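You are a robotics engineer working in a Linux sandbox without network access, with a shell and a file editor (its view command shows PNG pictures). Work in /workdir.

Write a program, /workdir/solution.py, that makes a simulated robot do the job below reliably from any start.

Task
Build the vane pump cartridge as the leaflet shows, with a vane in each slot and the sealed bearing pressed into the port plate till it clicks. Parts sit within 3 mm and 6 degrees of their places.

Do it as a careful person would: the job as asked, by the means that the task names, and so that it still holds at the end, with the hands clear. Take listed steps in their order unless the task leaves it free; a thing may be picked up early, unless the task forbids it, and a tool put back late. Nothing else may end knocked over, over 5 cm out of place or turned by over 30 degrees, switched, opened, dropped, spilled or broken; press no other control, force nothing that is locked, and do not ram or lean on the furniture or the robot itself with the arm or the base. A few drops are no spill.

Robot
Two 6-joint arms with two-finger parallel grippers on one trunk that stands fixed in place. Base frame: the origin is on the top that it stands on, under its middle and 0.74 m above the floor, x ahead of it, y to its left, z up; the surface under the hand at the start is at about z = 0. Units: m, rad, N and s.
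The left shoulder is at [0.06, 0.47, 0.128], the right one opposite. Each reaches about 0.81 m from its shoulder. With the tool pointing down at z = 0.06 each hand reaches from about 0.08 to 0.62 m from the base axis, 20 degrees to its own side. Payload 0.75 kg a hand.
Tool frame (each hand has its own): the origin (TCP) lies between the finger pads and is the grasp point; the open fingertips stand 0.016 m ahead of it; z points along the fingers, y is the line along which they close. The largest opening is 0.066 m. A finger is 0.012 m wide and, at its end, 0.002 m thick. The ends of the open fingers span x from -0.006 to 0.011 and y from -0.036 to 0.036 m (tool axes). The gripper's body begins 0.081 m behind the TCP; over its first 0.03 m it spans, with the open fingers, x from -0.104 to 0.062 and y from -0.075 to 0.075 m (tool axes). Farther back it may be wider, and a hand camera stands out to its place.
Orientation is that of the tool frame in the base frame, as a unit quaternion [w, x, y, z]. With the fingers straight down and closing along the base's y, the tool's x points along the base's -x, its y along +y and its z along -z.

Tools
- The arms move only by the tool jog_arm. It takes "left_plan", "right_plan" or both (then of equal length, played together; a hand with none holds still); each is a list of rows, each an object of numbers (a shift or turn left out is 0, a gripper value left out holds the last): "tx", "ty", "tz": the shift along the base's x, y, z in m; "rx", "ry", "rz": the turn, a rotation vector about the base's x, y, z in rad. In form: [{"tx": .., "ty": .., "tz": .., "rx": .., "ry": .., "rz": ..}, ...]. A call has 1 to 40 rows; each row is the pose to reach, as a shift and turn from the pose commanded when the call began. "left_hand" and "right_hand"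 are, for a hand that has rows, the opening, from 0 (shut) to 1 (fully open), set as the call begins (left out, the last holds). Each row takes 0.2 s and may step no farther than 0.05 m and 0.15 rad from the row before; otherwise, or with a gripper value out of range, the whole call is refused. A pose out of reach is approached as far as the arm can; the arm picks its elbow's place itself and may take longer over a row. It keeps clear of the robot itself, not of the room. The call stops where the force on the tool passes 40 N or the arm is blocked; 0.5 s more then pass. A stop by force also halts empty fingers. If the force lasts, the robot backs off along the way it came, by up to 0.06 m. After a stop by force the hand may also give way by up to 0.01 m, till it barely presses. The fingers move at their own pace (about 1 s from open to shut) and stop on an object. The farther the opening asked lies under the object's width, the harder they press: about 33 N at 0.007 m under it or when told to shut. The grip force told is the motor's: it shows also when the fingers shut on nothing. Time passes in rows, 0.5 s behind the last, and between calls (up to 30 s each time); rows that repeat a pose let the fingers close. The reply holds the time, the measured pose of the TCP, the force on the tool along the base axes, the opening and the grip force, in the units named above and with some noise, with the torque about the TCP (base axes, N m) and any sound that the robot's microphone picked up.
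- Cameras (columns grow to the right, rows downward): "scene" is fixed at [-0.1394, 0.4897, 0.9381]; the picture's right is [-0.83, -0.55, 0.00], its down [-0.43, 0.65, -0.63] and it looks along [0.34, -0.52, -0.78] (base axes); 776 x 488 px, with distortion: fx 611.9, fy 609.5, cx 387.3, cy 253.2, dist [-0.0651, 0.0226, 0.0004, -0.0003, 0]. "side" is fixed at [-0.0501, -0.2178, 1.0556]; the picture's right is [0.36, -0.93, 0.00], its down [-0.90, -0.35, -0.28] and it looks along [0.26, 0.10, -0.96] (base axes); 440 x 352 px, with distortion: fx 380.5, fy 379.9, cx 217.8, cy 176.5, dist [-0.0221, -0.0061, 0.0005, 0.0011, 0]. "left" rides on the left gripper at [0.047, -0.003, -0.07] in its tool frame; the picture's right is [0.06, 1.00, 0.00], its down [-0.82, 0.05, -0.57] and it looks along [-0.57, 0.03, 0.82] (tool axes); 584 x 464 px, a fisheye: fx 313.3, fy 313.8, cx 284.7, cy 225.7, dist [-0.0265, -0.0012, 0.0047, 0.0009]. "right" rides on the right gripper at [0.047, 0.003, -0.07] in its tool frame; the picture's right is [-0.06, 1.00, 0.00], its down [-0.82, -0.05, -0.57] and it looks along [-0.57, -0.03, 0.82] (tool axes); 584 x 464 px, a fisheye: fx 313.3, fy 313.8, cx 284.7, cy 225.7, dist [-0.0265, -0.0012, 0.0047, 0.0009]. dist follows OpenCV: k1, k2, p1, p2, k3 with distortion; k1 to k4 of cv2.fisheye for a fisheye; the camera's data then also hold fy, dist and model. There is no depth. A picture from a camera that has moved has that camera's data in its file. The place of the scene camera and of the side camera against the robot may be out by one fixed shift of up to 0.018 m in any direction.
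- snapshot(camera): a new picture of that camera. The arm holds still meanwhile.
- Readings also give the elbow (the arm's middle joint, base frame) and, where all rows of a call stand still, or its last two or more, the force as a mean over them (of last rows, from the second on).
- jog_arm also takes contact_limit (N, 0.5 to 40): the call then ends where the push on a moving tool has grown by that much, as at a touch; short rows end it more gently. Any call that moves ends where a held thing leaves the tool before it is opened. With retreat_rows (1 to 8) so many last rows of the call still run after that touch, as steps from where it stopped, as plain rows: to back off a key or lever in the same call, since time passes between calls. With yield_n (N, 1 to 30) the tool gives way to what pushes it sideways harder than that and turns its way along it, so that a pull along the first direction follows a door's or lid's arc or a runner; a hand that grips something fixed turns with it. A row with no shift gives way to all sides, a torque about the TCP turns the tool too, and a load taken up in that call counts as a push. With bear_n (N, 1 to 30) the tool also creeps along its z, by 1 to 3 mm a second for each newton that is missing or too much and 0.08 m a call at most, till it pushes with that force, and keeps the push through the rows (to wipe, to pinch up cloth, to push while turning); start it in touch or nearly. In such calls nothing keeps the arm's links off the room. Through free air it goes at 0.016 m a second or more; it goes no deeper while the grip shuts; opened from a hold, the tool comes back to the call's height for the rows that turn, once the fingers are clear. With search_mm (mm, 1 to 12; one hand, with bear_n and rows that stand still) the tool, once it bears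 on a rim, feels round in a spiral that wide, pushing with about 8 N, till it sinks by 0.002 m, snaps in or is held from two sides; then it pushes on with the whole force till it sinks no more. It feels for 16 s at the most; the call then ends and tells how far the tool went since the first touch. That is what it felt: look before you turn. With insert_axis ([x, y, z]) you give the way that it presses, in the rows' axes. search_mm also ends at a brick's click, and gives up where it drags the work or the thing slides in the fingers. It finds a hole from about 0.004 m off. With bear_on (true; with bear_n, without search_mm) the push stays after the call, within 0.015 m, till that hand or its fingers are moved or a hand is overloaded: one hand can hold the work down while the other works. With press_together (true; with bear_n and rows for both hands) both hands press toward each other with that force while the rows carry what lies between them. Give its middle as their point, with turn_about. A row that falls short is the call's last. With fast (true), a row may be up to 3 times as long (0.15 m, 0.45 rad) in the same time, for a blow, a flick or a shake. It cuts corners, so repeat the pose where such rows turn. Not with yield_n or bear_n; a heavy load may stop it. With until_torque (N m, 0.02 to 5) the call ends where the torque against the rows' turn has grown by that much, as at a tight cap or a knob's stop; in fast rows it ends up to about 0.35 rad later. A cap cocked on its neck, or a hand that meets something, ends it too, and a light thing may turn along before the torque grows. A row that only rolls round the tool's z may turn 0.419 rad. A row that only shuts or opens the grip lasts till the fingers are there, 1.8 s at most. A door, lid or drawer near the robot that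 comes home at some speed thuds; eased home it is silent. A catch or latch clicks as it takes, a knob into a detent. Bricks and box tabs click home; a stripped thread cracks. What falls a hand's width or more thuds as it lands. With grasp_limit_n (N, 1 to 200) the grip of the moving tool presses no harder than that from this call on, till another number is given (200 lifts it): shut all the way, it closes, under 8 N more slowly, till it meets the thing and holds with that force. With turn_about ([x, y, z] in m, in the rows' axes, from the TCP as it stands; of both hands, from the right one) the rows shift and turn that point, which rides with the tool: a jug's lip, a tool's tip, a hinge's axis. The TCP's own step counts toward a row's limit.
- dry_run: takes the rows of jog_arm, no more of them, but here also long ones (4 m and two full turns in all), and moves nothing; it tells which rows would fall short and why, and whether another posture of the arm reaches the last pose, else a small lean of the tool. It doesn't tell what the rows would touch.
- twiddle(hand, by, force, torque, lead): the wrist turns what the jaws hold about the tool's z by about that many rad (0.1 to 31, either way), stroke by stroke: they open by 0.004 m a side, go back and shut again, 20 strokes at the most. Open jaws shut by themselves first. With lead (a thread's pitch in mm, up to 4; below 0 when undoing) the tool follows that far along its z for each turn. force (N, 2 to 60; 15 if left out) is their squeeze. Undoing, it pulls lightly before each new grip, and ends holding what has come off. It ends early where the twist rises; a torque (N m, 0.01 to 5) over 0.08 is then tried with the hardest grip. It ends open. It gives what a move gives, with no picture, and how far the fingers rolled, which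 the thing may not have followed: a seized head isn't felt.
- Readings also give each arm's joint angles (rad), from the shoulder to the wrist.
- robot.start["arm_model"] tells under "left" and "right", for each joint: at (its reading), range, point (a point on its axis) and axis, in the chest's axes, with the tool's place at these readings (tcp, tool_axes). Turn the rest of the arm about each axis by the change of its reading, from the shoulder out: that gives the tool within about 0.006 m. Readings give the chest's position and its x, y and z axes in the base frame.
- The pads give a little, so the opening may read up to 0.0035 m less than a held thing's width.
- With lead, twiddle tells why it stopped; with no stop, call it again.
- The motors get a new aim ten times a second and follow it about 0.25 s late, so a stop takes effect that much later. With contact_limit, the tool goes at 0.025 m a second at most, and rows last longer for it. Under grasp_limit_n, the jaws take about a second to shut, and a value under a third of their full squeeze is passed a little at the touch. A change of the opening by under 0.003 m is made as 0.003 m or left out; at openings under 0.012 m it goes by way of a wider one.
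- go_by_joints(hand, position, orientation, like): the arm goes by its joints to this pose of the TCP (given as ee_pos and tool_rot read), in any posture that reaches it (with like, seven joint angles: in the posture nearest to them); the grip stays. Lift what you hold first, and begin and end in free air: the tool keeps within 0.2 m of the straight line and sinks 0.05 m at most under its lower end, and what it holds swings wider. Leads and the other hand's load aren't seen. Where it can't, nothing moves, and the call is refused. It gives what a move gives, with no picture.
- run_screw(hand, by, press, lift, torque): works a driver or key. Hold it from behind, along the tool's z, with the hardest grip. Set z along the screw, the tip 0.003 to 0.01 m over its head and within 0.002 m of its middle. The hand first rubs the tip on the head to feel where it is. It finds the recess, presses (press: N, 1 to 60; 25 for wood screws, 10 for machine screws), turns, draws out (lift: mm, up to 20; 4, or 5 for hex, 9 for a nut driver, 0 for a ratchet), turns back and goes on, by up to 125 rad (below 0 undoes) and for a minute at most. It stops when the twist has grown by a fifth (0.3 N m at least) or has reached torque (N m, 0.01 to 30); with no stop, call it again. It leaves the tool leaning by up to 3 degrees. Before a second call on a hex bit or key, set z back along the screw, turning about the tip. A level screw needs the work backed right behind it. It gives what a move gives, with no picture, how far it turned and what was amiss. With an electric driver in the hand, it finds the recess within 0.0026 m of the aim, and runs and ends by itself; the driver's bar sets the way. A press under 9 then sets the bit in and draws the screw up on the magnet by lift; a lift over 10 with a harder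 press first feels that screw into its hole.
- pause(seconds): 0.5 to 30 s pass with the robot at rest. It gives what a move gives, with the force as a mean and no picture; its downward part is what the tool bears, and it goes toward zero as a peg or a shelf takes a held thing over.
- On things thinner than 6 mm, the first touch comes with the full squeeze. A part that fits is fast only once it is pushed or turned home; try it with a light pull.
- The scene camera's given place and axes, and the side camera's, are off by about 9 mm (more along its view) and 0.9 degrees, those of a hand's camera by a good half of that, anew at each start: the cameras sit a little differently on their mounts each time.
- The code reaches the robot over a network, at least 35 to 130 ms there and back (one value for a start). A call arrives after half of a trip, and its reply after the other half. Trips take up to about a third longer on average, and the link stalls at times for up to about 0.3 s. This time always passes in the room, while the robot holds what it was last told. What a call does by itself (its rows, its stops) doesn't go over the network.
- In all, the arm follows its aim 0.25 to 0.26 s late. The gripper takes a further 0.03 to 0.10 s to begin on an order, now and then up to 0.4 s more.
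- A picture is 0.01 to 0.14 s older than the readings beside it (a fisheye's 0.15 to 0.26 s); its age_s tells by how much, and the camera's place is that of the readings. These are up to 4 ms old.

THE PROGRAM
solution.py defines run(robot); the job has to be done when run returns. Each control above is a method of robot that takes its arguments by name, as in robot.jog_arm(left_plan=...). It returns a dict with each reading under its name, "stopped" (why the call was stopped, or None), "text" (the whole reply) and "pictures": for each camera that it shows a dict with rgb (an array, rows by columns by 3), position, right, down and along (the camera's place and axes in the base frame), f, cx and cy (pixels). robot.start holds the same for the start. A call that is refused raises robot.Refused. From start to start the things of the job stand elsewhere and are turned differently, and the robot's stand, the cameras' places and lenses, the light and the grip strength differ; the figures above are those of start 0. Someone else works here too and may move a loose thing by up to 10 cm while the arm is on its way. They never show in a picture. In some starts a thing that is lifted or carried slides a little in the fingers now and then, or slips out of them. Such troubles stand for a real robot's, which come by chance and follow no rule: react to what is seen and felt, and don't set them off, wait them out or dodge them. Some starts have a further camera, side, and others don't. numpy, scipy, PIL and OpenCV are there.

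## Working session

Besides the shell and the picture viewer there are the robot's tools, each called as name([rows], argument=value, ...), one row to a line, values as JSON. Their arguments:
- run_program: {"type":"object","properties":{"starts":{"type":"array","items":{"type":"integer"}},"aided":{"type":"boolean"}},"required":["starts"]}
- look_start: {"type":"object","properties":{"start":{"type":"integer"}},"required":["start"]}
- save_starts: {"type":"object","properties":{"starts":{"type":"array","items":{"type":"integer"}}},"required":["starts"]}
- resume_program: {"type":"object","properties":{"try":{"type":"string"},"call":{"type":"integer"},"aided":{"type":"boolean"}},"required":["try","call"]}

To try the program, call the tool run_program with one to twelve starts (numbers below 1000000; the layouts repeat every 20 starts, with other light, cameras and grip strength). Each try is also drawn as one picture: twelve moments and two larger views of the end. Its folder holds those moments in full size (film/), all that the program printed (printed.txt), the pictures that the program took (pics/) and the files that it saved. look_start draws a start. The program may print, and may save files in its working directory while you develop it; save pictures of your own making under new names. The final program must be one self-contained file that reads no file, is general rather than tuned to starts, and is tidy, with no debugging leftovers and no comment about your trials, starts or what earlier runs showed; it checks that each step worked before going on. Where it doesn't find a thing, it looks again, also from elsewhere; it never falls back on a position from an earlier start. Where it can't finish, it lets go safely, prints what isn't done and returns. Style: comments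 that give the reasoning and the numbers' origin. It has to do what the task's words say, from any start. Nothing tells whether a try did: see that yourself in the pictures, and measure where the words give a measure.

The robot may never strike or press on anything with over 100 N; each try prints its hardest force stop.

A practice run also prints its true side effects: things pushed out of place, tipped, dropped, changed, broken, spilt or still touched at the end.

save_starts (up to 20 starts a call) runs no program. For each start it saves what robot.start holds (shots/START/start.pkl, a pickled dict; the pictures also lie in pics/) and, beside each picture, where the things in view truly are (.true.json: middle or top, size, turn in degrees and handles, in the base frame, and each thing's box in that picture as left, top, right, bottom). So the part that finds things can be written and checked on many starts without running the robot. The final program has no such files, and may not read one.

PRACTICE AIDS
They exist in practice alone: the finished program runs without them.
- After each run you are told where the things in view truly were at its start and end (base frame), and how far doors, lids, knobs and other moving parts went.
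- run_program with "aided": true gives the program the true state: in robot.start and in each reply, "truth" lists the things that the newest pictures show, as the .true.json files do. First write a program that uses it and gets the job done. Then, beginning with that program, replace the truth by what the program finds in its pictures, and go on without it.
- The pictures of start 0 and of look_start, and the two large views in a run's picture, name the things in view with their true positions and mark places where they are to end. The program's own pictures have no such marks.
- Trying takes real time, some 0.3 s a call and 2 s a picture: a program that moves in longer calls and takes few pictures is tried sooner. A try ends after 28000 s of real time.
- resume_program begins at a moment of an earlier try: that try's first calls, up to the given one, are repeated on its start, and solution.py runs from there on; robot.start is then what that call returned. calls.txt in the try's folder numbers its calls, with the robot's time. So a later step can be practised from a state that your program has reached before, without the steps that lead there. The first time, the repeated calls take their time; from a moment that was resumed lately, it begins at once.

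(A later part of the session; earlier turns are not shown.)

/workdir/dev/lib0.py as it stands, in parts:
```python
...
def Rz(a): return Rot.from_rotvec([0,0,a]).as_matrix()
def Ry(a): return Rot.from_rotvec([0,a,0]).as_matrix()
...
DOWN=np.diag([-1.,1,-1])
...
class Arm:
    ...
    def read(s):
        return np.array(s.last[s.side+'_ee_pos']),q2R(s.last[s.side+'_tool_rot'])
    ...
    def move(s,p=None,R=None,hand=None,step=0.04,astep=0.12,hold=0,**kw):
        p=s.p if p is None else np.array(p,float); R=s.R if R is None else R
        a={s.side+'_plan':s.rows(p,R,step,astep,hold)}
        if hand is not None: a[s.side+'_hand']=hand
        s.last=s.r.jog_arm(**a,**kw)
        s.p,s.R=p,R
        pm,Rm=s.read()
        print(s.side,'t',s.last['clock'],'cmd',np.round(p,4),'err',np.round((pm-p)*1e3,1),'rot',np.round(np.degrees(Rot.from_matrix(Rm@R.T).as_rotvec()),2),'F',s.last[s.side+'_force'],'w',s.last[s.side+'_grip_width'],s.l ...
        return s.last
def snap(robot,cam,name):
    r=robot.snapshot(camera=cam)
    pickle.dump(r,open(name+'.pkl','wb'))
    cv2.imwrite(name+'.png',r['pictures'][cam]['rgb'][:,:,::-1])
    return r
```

```bash
cd /workdir && ls runs/002_start0 runs/002_start0/pics | head -80; head -70 runs/002_start0/printed.txt | cut -c1-400; head -20 runs/002_start0/calls.txt | cut -c1-300
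```

```text
runs/002_start0:
bear0.pkl
bear0.png
calls.txt
film
film.png
fix0.pkl
fix0.png
fix1.pkl
fix1.png
fix2.pkl
fix2.png
leaf0.pkl
leaf0.png
leaf1.pkl
leaf1.png
leaf2.pkl
leaf2.png
leaf3.pkl
leaf3.png
leaf4.pkl
leaf4.png
leaf5.pkl
leaf5.png
pics
port0.pkl
port0.png
port1.pkl
port1.png
printed.txt
ring0.pkl
ring0.png
ring1.pkl
ring1.png
rot0.pkl
rot0.png
rot1.pkl
rot1.png
shut.pkl
shut.png
solution.py
vane0.pkl
vane0.png
vane1.pkl
vane1.png

runs/002_start0/pics:
000_left.json
000_left.png
000_right.json
000_right.png
000_scene.json
000_scene.png
000_side.json
000_side.png
003_right.json
003_right.png
005_right.json
005_right.png
007_right.json
007_right.png
010_right.json
010_right.png
012_right.json
012_right.png
014_right.json
014_right.png
018_right.json
018_right.png
020_right.json
020_right.png
022_right.json
022_right.png
024_right.json
024_right.png
027_right.json
027_right.png
030_right.json
030_right.png
033_right.json
right t 1.6 cmd [ 0.36 -0.2   0.27] err [-2.2 -1.7 -6.1] rot [-0.94  0.6   0.07] F [-5.6, -6.4, -5.6] w 0.0659 0.2 None []
clock: 1.6
left_ee_pos: [0.3954, 0.4704, 0.2715]
left_tool_rot: [-0.01, -0.002, 1.0, 0.002]
left_force: [1.4, 0.0, 1.1]
left_ft_torque: [-0.04, -0.02, -0.03]
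left_grip_width: 0.0659
left_grip_force: 0.1
left_joint angles: [0.002, -0.058, 0.0, 1.492, -0.003, 1.726, 0.003]
left_elbow: [0.1021, 0.47, 0.4309]
right_ee_pos: [0.3578, -0.2017, 0.2639]
right_tool_rot: [0.169, -0.002, 0.986, -0.008]
right_force: [-5.6, -6.4, -5.6]
right_ft_torque: [-0.08, 0.15, 0.03]
right_grip_width: 0.0659
right_grip_force: 0.2
right_joint angles: [0.864, -0.007, 0.0, 1.499, -0.267, 1.44, 0.866]
right_elbow: [0.097, -0.4261, 0.4281]
right joints allow a turn about the tool's z of: [2.094, -3.84]
chest position: [0.0001, -0.0, 0.128]
chest axes: [[1.0, 0.0, 0.0], [0.0, 1.0, 0.0], [0.0, 0.0, 1.0]]
dict_keys(['stopped', 'text', 'clock', 'left_ee_pos', 'left_tool_rot', 'left_force', 'left_ft_torque', 'left_grip_width', 'left_grip_force', 'left_joint angles', 'left_elbow', 'right_ee_pos', 'right_tool_rot', 'right_force', 'right_ft_torque', 'right_grip_width', 'right_grip_force', 'right_joint angles', 'right_elbow', "right joints allow a turn about the tool's z of", 'chest position', 'chest axe
right t 2.7 cmd [ 0.47 -0.2   0.25] err [-2.2  0.6 -5.9] rot [-0.58  0.36  0.01] F [-9.8, -7.5, -6.1] w 0.0659 0.1 None []
right t 4.1 cmd [ 0.47 -0.08  0.25] err [ 1.3  1.6 -7.4] rot [-0.7   0.47 -0.01] F [-8.6, -10.3, -5.2] w 0.0659 0.0 None []
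right t 5.0 cmd [0.47 0.04 0.25] err [   1.8 -117.6   -6.7] rot [-0.52  0.36 -0.33] F [-6.0, -6.0, -1.8] w 0.0659 0.1 None []
right t 6.3 cmd [0.42 0.04 0.16] err [  -1.  -117.9  -15.8] rot [-1.39  0.83 -0.01] F [10.5, 13.4, 0.3] w 0.0659 0.0 None []
right t 7.5 cmd [ 0.42 -0.08  0.16] err [   1.3 -117.4  -10. ] rot [-0.9   0.47 -0.16] F [7.3, 8.9, 0.5] w 0.0659 0.0 None []
right t 8.8 cmd [ 0.42 -0.2   0.16] err [   0.9 -116.6   -6.6] rot [-0.34  0.47 -0.06] F [7.4, 5.8, 1.5] w 0.0659 0.0 None []
taken
right t 10.0 cmd [ 0.36  -0.176  0.16 ] err [  -1.3 -121.6   -3.3] rot [-0.46 -0.23 -0.34] F [-7.5, -5.7, -3.4] w 0.0659 0.1 None []
right t 11.1 cmd [ 0.38  -0.176  0.06 ] err [  -1.7 -115.7    2.6] rot [ 0.   -0.57  0.11] F [0.8, 1.8, 3.0] w 0.0659 0.0 None []
right t 12.7 cmd [ 0.38  -0.176  0.05 ] err [  -4.4 -117.1   -0.2] rot [-0.22 -0.6   0.05] F [-11.1, -3.8, 1.5] w 0.0659 0.1 None []
right t 14.6 cmd [ 0.3  -0.    0.16] err [  -0.8 -121.9   -7.3] rot [-1.26  0.46  0.11] F [-1.4, -3.5, -5.0] w 0.0659 0.2 None []
right t 15.6 cmd [ 0.26 -0.    0.12] err [   0.  -119.8   -5.4] rot [-1.15  0.    0.  ] F [6.7, 10.1, 0.2] w 0.0659 0.1 None []
right t 17.2 cmd [ 0.26 -0.    0.11] err [  -3.3 -121.3   -3.6] rot [-0.75 -0.52 -0.16] F [-6.8, -8.3, -1.4] w 0.0659 0.1 None []
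right t 18.8 cmd [ 0.2  -0.15  0.12] err [   0.5 -118.8    0.4] rot [-0.34 -0.11 -0.11] F [5.3, 4.7, 1.2] w 0.0659 0.1 None []
right t 20.4 cmd [ 0.188 -0.148  0.06 ] err [   2.4 -119.5    4. ] rot [-0.46 -0.83 -0.02] F [2.4, 0.1, 3.4] w 0.0659 0.1 None []
right t 23.9 cmd [ 0.188 -0.148  0.06 ] err [  -1.3 -118.3    1. ] rot [ 0.4   0.23 -0.1 ] F [2.2, 5.8, 0.4] w 0.0659 0.0 None []
right t 26.3 cmd [ 0.343 -0.375  0.12 ] err [  -7.9 -116.    -2.6] rot [0.46 0.   0.57] F [-7.1, 1.0, -2.2] w 0.0659 0.1 None []
right t 27.3 cmd [ 0.343 -0.375  0.04 ] err [  -2.5 -116.     4.4] rot [ 0.46 -0.69  0.11] F [1.5, 0.3, 3.4] w 0.0659 0.1 None []
right t 28.7 cmd [ 0.343 -0.375  0.2  ] err [  -1.2 -116.2   -8.2] rot [0.57 0.8  0.11] F [0.4, -0.3, -5.4] w 0.0659 0.1 None []
left t 30.8 cmd [0.39 0.19 0.2 ] err [-3.   3.2 -1.4] rot [ 0.8   0.34 -0.46] F [-7.7, 8.0, -3.7] w 0.0659 0.1 None []
left t 32.0 cmd [0.39 0.19 0.11] err [-1.1  2.6  3.6] rot [ 0.34 -0.34 -0.34] F [0.5, -0.2, 3.1] w 0.0659 0.1 None []
left t 33.6 cmd [0.33 0.19 0.08] err [ 0.3  1.2 -3.4] rot [0.92 0.16 0.12] F [5.2, -7.4, -1.1] w 0.0659 0.1 None []
left t 35.2 cmd [0.18 0.19 0.12] err [ 1.1  4.7 -4.7] rot [ 1.6  -0.8   0.46] F [0.3, -0.3, -5.3] w 0.0659 0.1 None []
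left t 36.2 cmd [0.18 0.19 0.07] err [1.3 0.9 5.8] rot [ 0.23 -1.15  0.34] F [0.3, -0.6, 4.1] w 0.0659 0.0 None []
left t 37.8 cmd [0.17 0.19 0.07] err [-2.6  3.9  1.4] rot [ 1.11 -0.99 -0.28] F [-5.6, 5.8, -0.2] w 0.0659 0.1 None []
left t 39.4 cmd [0.17 0.19 0.2 ] err [ 1.6  3.2 -5.5] rot [ 1.72  0.11 -0.23] F [1.5, 0.8, -4.8] w 0.0 23.9 None []
1 1.6 s jog_arm
2 2.7 s jog_arm
3 2.8 s snapshot
4 4.1 s jog_arm
5 4.1 s snapshot
6 5.0 s jog_arm
7 5.0 s snapshot
8 6.3 s jog_arm
9 6.4 s snapshot
10 7.5 s jog_arm
11 7.6 s snapshot
12 8.8 s jog_arm
13 8.8 s snapshot
14 10.0 s jog_arm
15 11.1 s jog_arm
16 11.2 s snapshot
17 12.7 s jog_arm
18 12.7 s snapshot
19 14.6 s jog_arm
20 14.6 s snapshot
```

```bash
cd /workdir/runs/002_start0 && python3 -c "
import cv2, numpy as np
ims=[cv2.rotate(cv2.imread(f'leaf{i}.png'),cv2.ROTATE_180) for i in range(6)]
cv2.imwrite('/tmp/a.png',np.vstack([np.hstack(ims[:3]),np.hstack(ims[3:])]))
"
```

```text
(no output)
```

View /tmp/a.png

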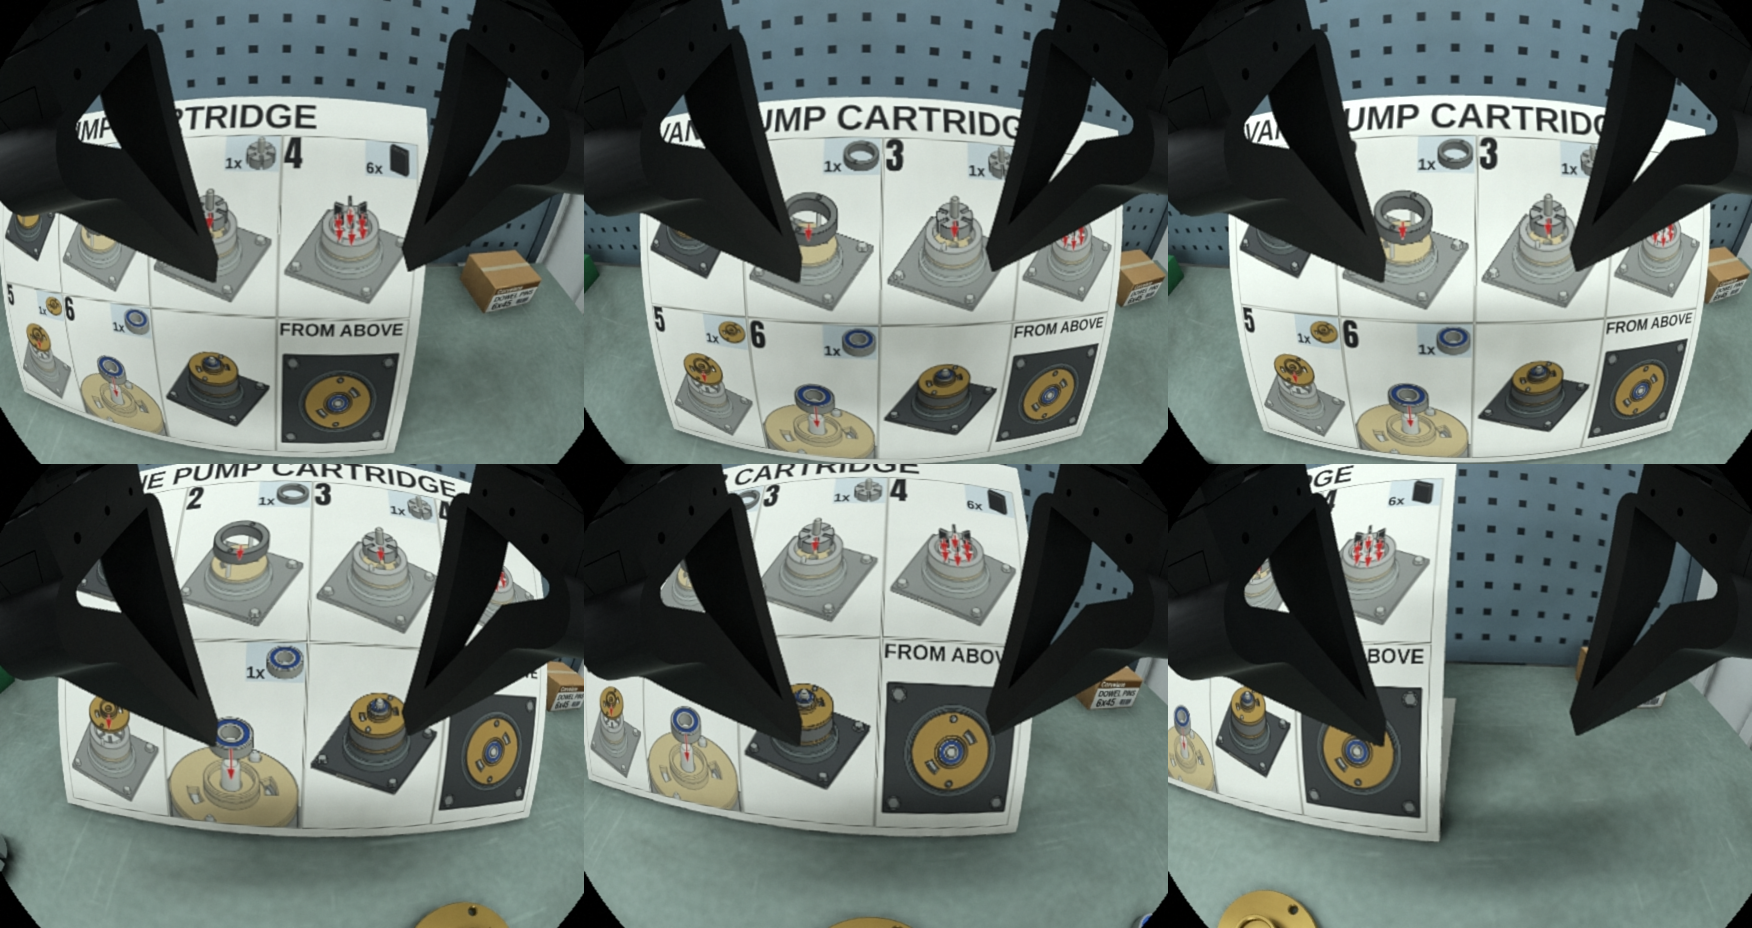

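```bash
cd /workdir/runs/002_start0 && python3 -c "
import cv2, numpy as np
ims=[cv2.rotate(cv2.imread(f'{i}.png'),cv2.ROTATE_180) for i in ['rot0','rot1','ring0','ring1','shut','fix0']]
cv2.imwrite('/tmp/a.png',np.vstack([np.hstack(ims[:3]),np.hstack(ims[3:])]))
"
```

```text
(no output)
```

View /tmp/a.png

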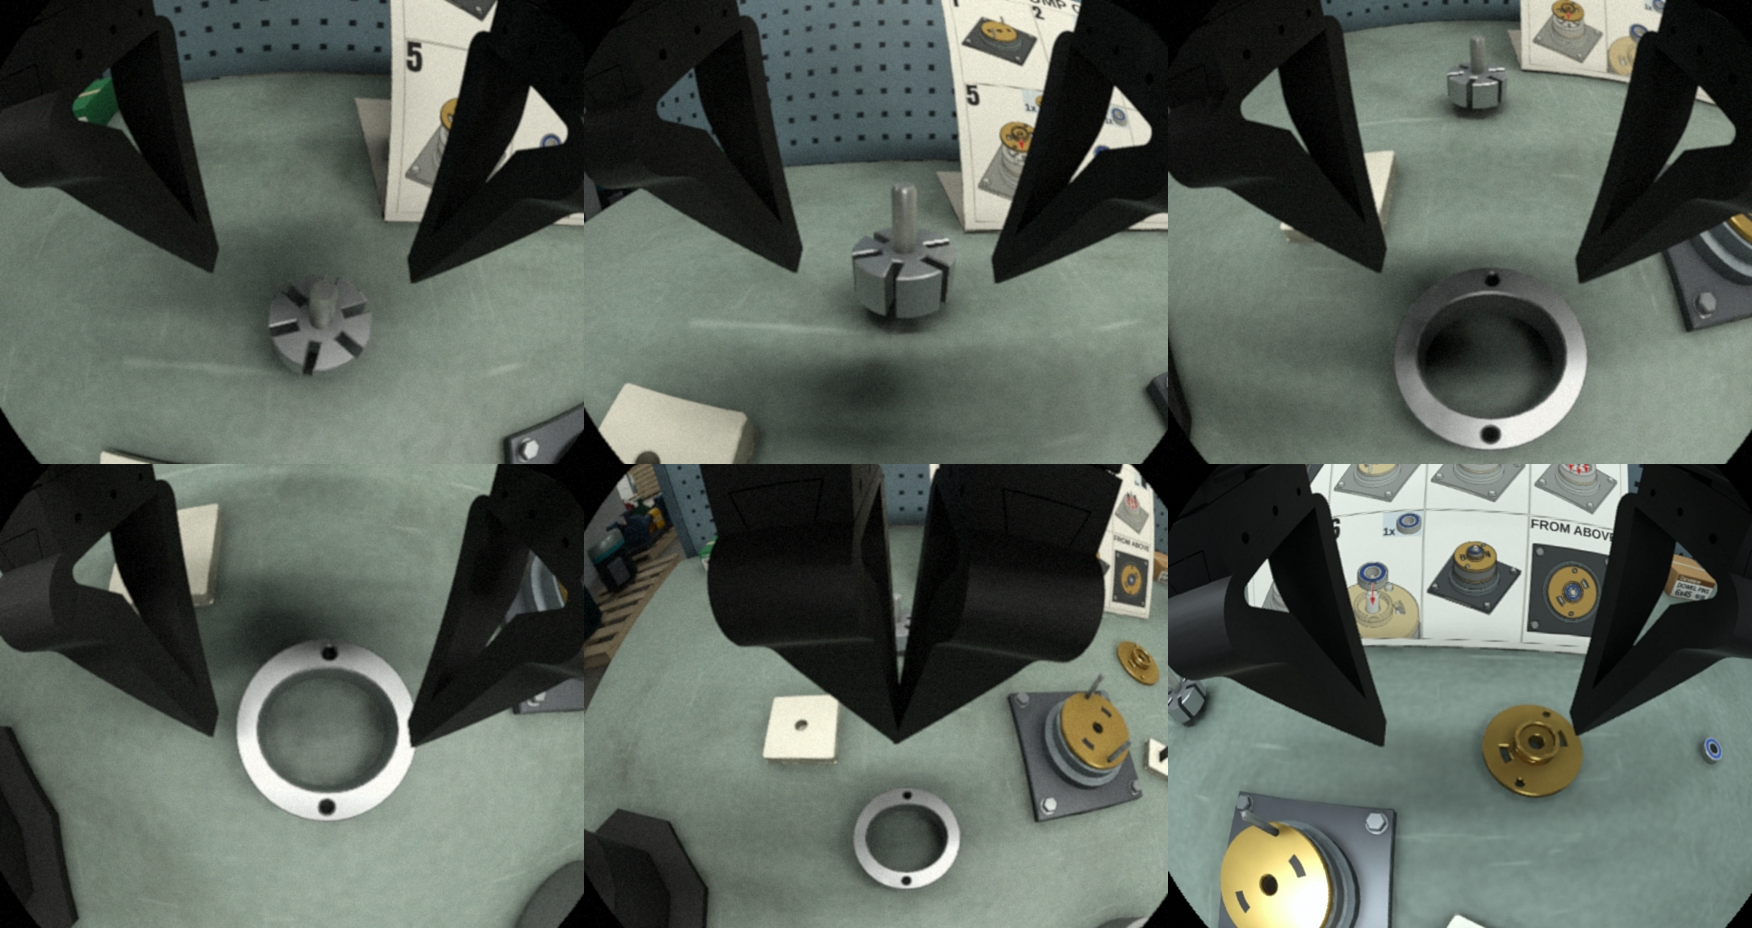

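```bash
cd /workdir && python3 - <<'EOF'
s=open('dev/lib0.py').read()
s=s.replace("""        print(s.side,'t'""","""        if np.linalg.norm(pm-p)>0.025:
            print('SHORT',s.last['text'][:300]); s.p,s.R=pm,Rm
        print(s.side,'t'""")
open('dev/lib0.py','w').write(s)
EOF
cat > dev/e2.py <<'EOF'
CAMP=np.array([0.047,0,-0.07])
def view(A,tgt,dist,yaw,pitch,off=0.15):
    # camera looks at tgt from dist; pitch = tool pitch (positive = camera looks more down)
    R=Rz(yaw)@Ry(pitch)@DOWN
    a=0.607+off*-1
    d=R@np.array([-np.sin(a),0,np.cos(a)])
    c=np.array(tgt)-dist*d
    A.move(c-R@CAMP,R)
def run(robot):
    L=Arm(robot,'left'); Rr=Arm(robot,'right')
    Rr.move([0.36,-0.25,0.2],DOWN)
    i=0
    for yaw,pitch,dist in [(0,0,.16),(0.6,0,.16),(1.2,0,.16),(1.8,0,.16),(1.2,-0.5,.17),(0.6,-0.6,0.17),(0,-0.5,.17),(-0.6,0,.16),(-1.2,0,.16),(-0.8,0.4,.16),(-0.8,0.4,.25),(0,0,.25),(1.0,0,.25)]:
        view(Rr,[0.265,0.0,0.04],dist,yaw,pitch); snap(robot,'right',f'fixR{i}'); i+=1
    i=0
    Rr.move([0.36,-0.18,0.15],DOWN)
    for yaw,pitch,dist in [(0,0,.13),(1.2,0,.13),(1.2,-0.55,.15),(0,-0.55,0.15),(0,0.45,.13),(-1.0,0,.13)]:
        view(Rr,[0.358,-0.176,0.01],dist,yaw,pitch); snap(robot,'right',f'port{i}'); i+=1
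    i=0
    Rr.move([0.2,-0.18,0.15],DOWN)
    for yaw,pitch,dist in [(-0.52,0,.13),(-0.52,0.45,.13),(0.3,0,.13),(1.05,0,.13),(1.05,-0.55,.15),(1.05,0,.25)]:
        view(Rr,[0.172,-0.175,0.02],dist,yaw,pitch); snap(robot,'right',f'vane{i}'); i+=1
    i=0
    Rr.move([0.343,-0.375,0.15],DOWN)
    for yaw,pitch,dist in [(0,0,.115),(0,0.45,.115),(0,-0.55,.13)]:
        view(Rr,[0.343,-0.375,0.005],dist,yaw,pitch); snap(robot,'right',f'bear{i}'); i+=1
    Rr.move([0.343,-0.375,0.2],DOWN)
    for i,h in enumerate([0.75,0.5,0.25,0.1,0.0]):
        Rr.move(hand=h,hold=4); snap(robot,'right',f'fing{i}')
    L.move([0.28,0.19,0.22],DOWN)
    i=0
    for yaw,pitch,dist in [(0,0,.16),(-0.6,0,.16),(-1.2,0,.16),(-1.8,0,.16),(-1.2,-0.5,.17),(0,-0.5,.17),(0.6,0,.16),(1.2,0,.16),(0.8,0.4,.16),(0,0,.25)]:
        view(L,[0.265,0.0,0.04],dist,yaw,pitch); snap(robot,'left',f'fixL{i}'); i+=1
    L.move([0.3,0.19,0.2],DOWN)
    i=0
    for yaw,pitch,dist in [(0,0,.15),(0,0.45,.15),(-0.8,0,.15),(-0.8,-0.65,.15),(0,-0.7,.15)]:
        view(L,[0.391,0.188,0.04],dist,yaw,pitch); snap(robot,'left',f'rot{i}'); i+=1
    L.move([0.3,0.19,0.2],DOWN)
    L.move([0.16,0.19,0.2],DOWN)
    i=0
    for yaw,pitch,dist in [(0,0,.13),(0,0.45,.13),(-1.5,0,.13),(-1.5,-0.55,.15)]:
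        view(L,[0.161,0.188,0.024],dist,yaw,pitch); snap(robot,'left',f'ring{i}'); i+=1
EOF
cat dev/lib0.py dev/e2.py > solution.py
```

```text
(no output)
```

run_program(starts=[0], aided=true)

```text
start 0: the program ran to its end; ended at 117 s after 113 calls; force stops 1, the hardest at 44 N; side effects: none; picture: runs/003_start0/film.png
truly, at the start (base frame, m): cam ring middle [0.161, 0.188, 0.012], turned 87.0 degrees; slotted rotor middle [0.391, 0.188, 0.036], turned 44.0 degrees; carbon vane middle [0.204, -0.12, 0.016], turned -30.0 degrees; carbon vane middle [0.188, -0.148, 0.016], turned -30.0 degrees; carbon vane middle [0.172, -0.175, 0.016], turned -30.0 degrees; carbon vane middle [0.156, -0.203, 0.016], turned -30.0 degrees; carbon vane middle [0.14, -0.231, 0.016], turned -30.0 degrees; carbon vane middle [0.124, -0.258, 0.016], turned -30.0 degrees; port plate middle [0.358, -0.176, 0.01], turned 64.0 degrees; sealed bearing middle [0.343, -0.375, 0.005], turned -66.0 degrees; rotor block middle [0.27, 0.285, 0.008], turned -90.0 degrees; vane rack middle [0.164, -0.189, 0.006], turned -120.0 degrees; vane sets carton middle [0.68, 0.51, 0.025], turned -94.0 degrees; leaflet middle [0.565, -0.081, 0.133], turned -92.0 degrees
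truly, at the end (base frame, m): cam ring middle [0.161, 0.188, 0.012], turned 87.0 degrees; slotted rotor middle [0.391, 0.188, 0.036], turned 44.0 degrees; carbon vane middle [0.204, -0.12, 0.016], turned -30.0 degrees; carbon vane middle [0.188, -0.148, 0.016], turned -30.0 degrees; carbon vane middle [0.172, -0.175, 0.016], turned -30.0 degrees; carbon vane middle [0.156, -0.203, 0.016], turned -30.0 degrees; carbon vane middle [0.14, -0.231, 0.016], turned -30.0 degrees; carbon vane middle [0.124, -0.258, 0.016], turned -30.0 degrees; port plate middle [0.358, -0.176, 0.01], turned 64.0 degrees; sealed bearing middle [0.343, -0.375, 0.005], turned -66.0 degrees; rotor block middle [0.27, 0.285, 0.008], turned -90.0 degrees; vane rack middle [0.164, -0.189, 0.006], turned -120.0 degrees; leaflet middle [0.565, -0.081, 0.133], turned -92.0 degrees; dowel pins carton middle [0.68, -0.52, 0.025], turned -85.0 degrees
0.115, 0.962, 0.009]
left_force: [-1.6, -4.0, 5.2]
left_ft_torque: [-0.02, 0.21, 0.07]
left_grip_width: 0.0652
left_grip_force: 0.0
left_joint angles: [1.443, 0.339, 0.0, 1.637, -0.55, 1.119, 1.438]
left_elbow: [0.0799, 0.3149, 
left t 87.0 cmd [0.2008 0.     0.099 ] err [ 9.8 34.  -1.2] rot [  4.27  -0.26 -12.54] F [-1.6, -4.0, 5.2] w 0.0652 0.0 stopped in row 10 (left hand): the force on the tool passed its limit at 44 N (the readings are from after the stop); the commanded pose is now the measured one []
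left t 89.5 cmd [ 0.2455 -0.0133  0.1136] err [-1.6 -0.5 -1.9] rot [ 0.36 -1.57 -0.55] F [-5.6, 14.7, -1.9] w 0.0616 0.0 None []
left t 91.3 cmd [ 0.2564 -0.022   0.1136] err [-3.  -2.5 -0.7] rot [ 1.01 -1.67 -0.77] F [-6.3, 16.1, -2.3] w 0.0616 0.2 None []
left t 92.9 cmd [0.2698 0.005  0.117 ] err [ 0.9 -3.8 -9.1] rot [ 1.34 -1.12  0.91] F [7.3, -14.0, 0.2] w 0.0616 0.1 None []
left t 95.1 cmd [0.2017 0.     0.1943] err [ 0.5 -3.7 -9.6] rot [0.23 0.34 0.57] F [-2.0, 5.1, -5.5] w 0.0616 0.0 None []
left t 96.9 cmd [0.3  0.19 0.2 ] err [ 1.5 -3.   0.1] rot [-0.8   0.11  0.34] F [6.8, -8.4, 2.8] w 0.0616 0.1 None []
left t 98.1 cmd [0.3718 0.188  0.1046] err [-3.3 -1.6  2. ] rot [-1.26  0.11  0.23] F [-4.1, 3.6, 0.4] w 0.0616 0.0 None []
left t 99.5 cmd [0.4018 0.188  0.1065] err [-2.6 -2.4  1.2] rot [-0.96 -0.24  0.93] F [-11.8, 7.9, -1.6] w 0.0616 0.1 None []
left t 101.7 cmd [0.3776 0.2018 0.1046] err [ 1.1 -1.9 -3.2] rot [-0.89  2.62  0.76] F [9.6, -7.3, 0.1] w 0.0616 0.1 None []
left t 103.5 cmd [0.3531 0.227  0.0798] err [-3.1 -6.8  1.5] rot [-0.66  1.87 -1.8 ] F [5.9, -7.4, -1.6] w 0.0616 0.1 None []
left t 105.6 cmd [0.3347 0.188  0.0771] err [-1.3  1.4  1.3] rot [-0.58 -0.13 -1.43] F [-2.7, 7.6, 1.4] w 0.0616 0.0 None []
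left t 107.4 cmd [0.3  0.19 0.2 ] err [-3.2 -2.9  3.7] rot [-1.03 -0.34 -0.11] F [-6.3, 6.2, -3.6] w 0.0616 0.1 None []
left t 108.8 cmd [0.16 0.19 0.2 ] err [ 2.  -5.4  4.1] rot [-0.8  -0.23 -0.34] F [2.5, -6.7, 2.6] w 0.0616 0.0 None []
left t 110.1 cmd [0.1506 0.188  0.0707] err [ 2.4 -2.8  9.5] rot [-1.6  -0.57 -0.11] F [1.3, -0.3, 3.0] w 0.0616 0.1 None []
left t 111.5 cmd [0.172  0.188  0.0705] err [-2.4  0.9  5. ] rot [-1.04 -0.82  0.59] F [-5.5, 5.1, -0.9] w 0.0616 0.1 None []
left t 114.7 cmd [0.1603 0.1983 0.0707] err [ 1.2 -2.8  3.7] rot [0.32 2.52 1.05] F [4.0, -8.0, -0.2] w 0.0616 0.0 None []
left t 116.5 cmd [0.1575 0.238  0.069 ] err [-0.7 -4.7  5.8] rot [ 0.08  2.22 -1.57] F [1.7, -6.8, 0.9] w 0.0616 0.2 None []
```

```bash
cd /workdir; ls runs; grep -c . runs/003_start0/printed.txt; grep SHORT runs/003_start0/printed.txt
```

```text
002_start0
003_start0
70
SHORT clock: 87.0
```

```bash
cd /workdir && cat > dev/mont.py <<'EOF'
import sys, cv2, numpy as np
def mont(files,out='/tmp/a.png',cols=3,rot=True,crop=None,scale=1):
    ims=[]
    for f in files:
        im=cv2.imread(f) if isinstance(f,str) else f
        if rot: im=cv2.rotate(im,cv2.ROTATE_180)
        if crop: im=im[crop[1]:crop[3],crop[0]:crop[2]]
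        if scale!=1: im=cv2.resize(im,None,fx=scale,fy=scale,interpolation=cv2.INTER_CUBIC)
        im=im.copy()
        if isinstance(f,str): cv2.putText(im,f.split('/')[-1][:-4],(5,18),0,0.6,(0,255,255),1)
        ims.append(im)
    while len(ims)%cols: ims.append(np.zeros_like(ims[0]))
    cv2.imwrite(out,np.vstack([np.hstack(ims[i:i+cols]) for i in range(0,len(ims),cols)]))
if __name__=='__main__':
    mont(sys.argv[1:])
EOF
cd runs/003_start0; python3 ../../dev/mont.py fixR0.png fixR3.png fixR4.png fixR5.png fixR9.png fixL2.png; grep -B2 -A3 "SHORT" printed.txt | cut -c1-200 | head
```

```text
left t 82.4 cmd [0.2704 0.023  0.1136] err [-4.   3.1 -6. ] rot [0.68 0.98 0.22] F [-3.2, 7.2, -1.9] w 0.0659 0.0 None []
left t 84.5 cmd [0.2417 0.0598 0.099 ] err [ 1.8  2.5 -5.8] rot [0.64 0.61 0.08] F [5.8, -7.7, -1.5] w 0.0659 0.0 None []
SHORT clock: 87.0
left_ee_pos: [0.2106, 0.034, 0.0978]
left_tool_rot: [0.248, 0.115, 0.962, 0.009]
left_force: [-1.6, -4.0, 5.2]
```

View /tmp/a.png

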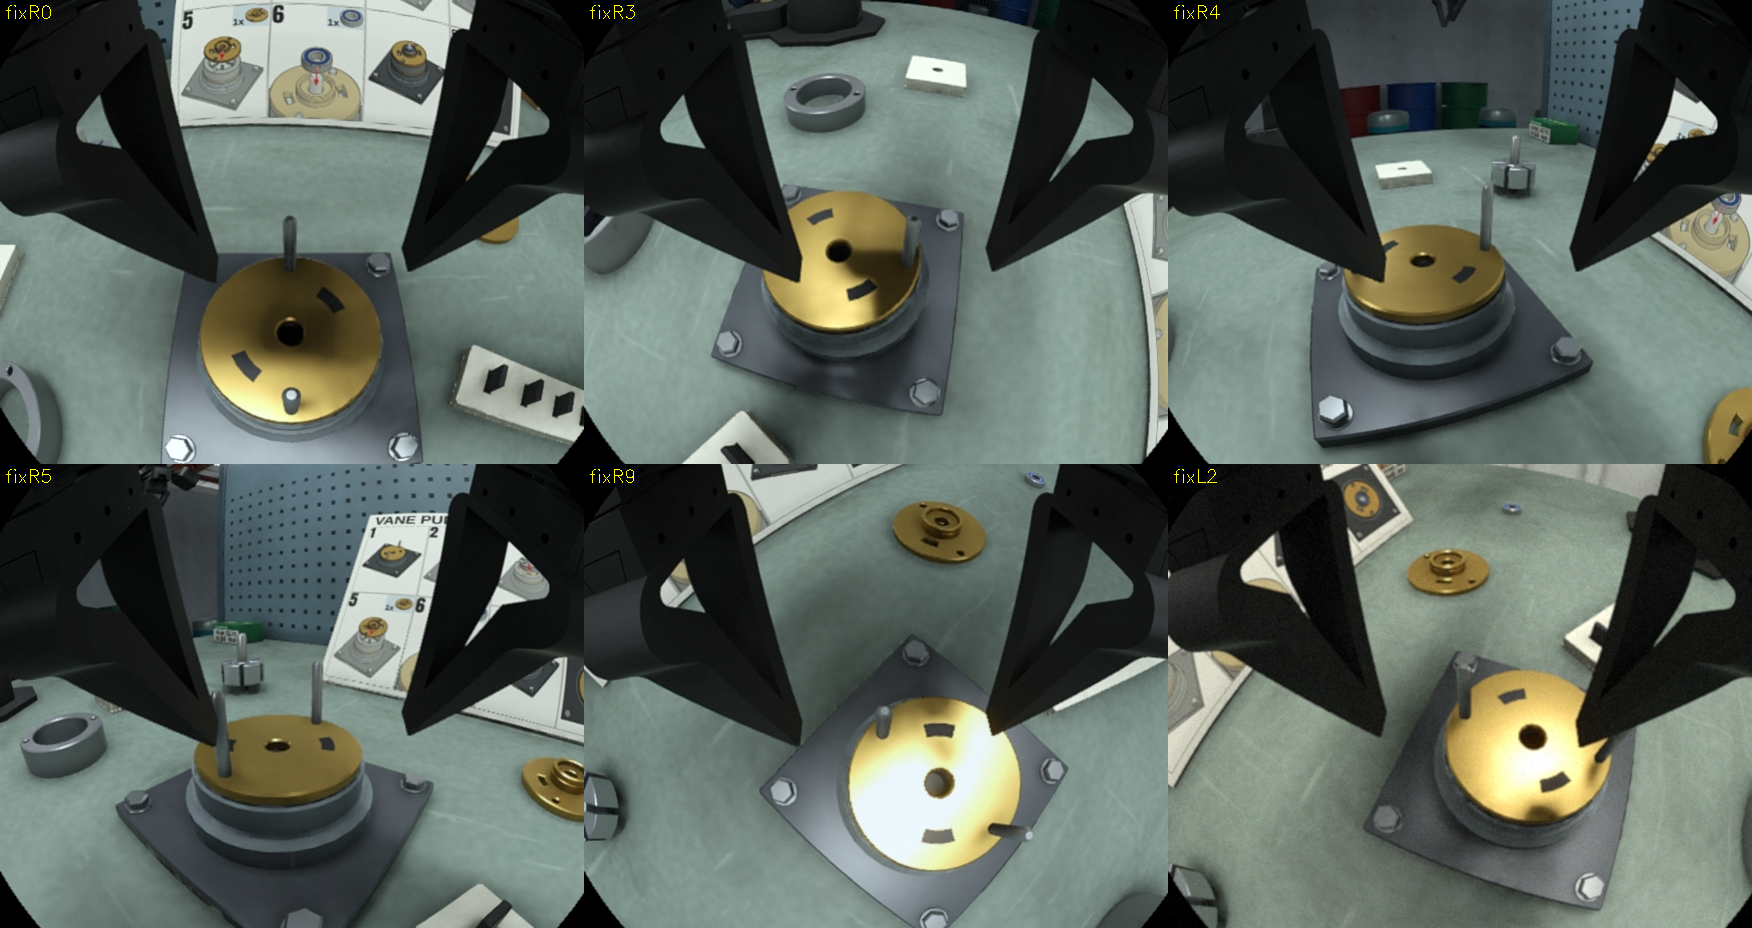

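```bash
cd /workdir/runs/003_start0; python3 -c "
import sys; sys.path.insert(0,'../../dev')
from mont import mont
mont([f'{n}.png' for n in 'port0 port3 port4 vane0 vane1 vane4 bear1 bear2 rot1 rot3 ring1 ring3'.split()],cols=4,crop=(180,170,440,420),scale=1.8)"
```

```text
(no output)
```

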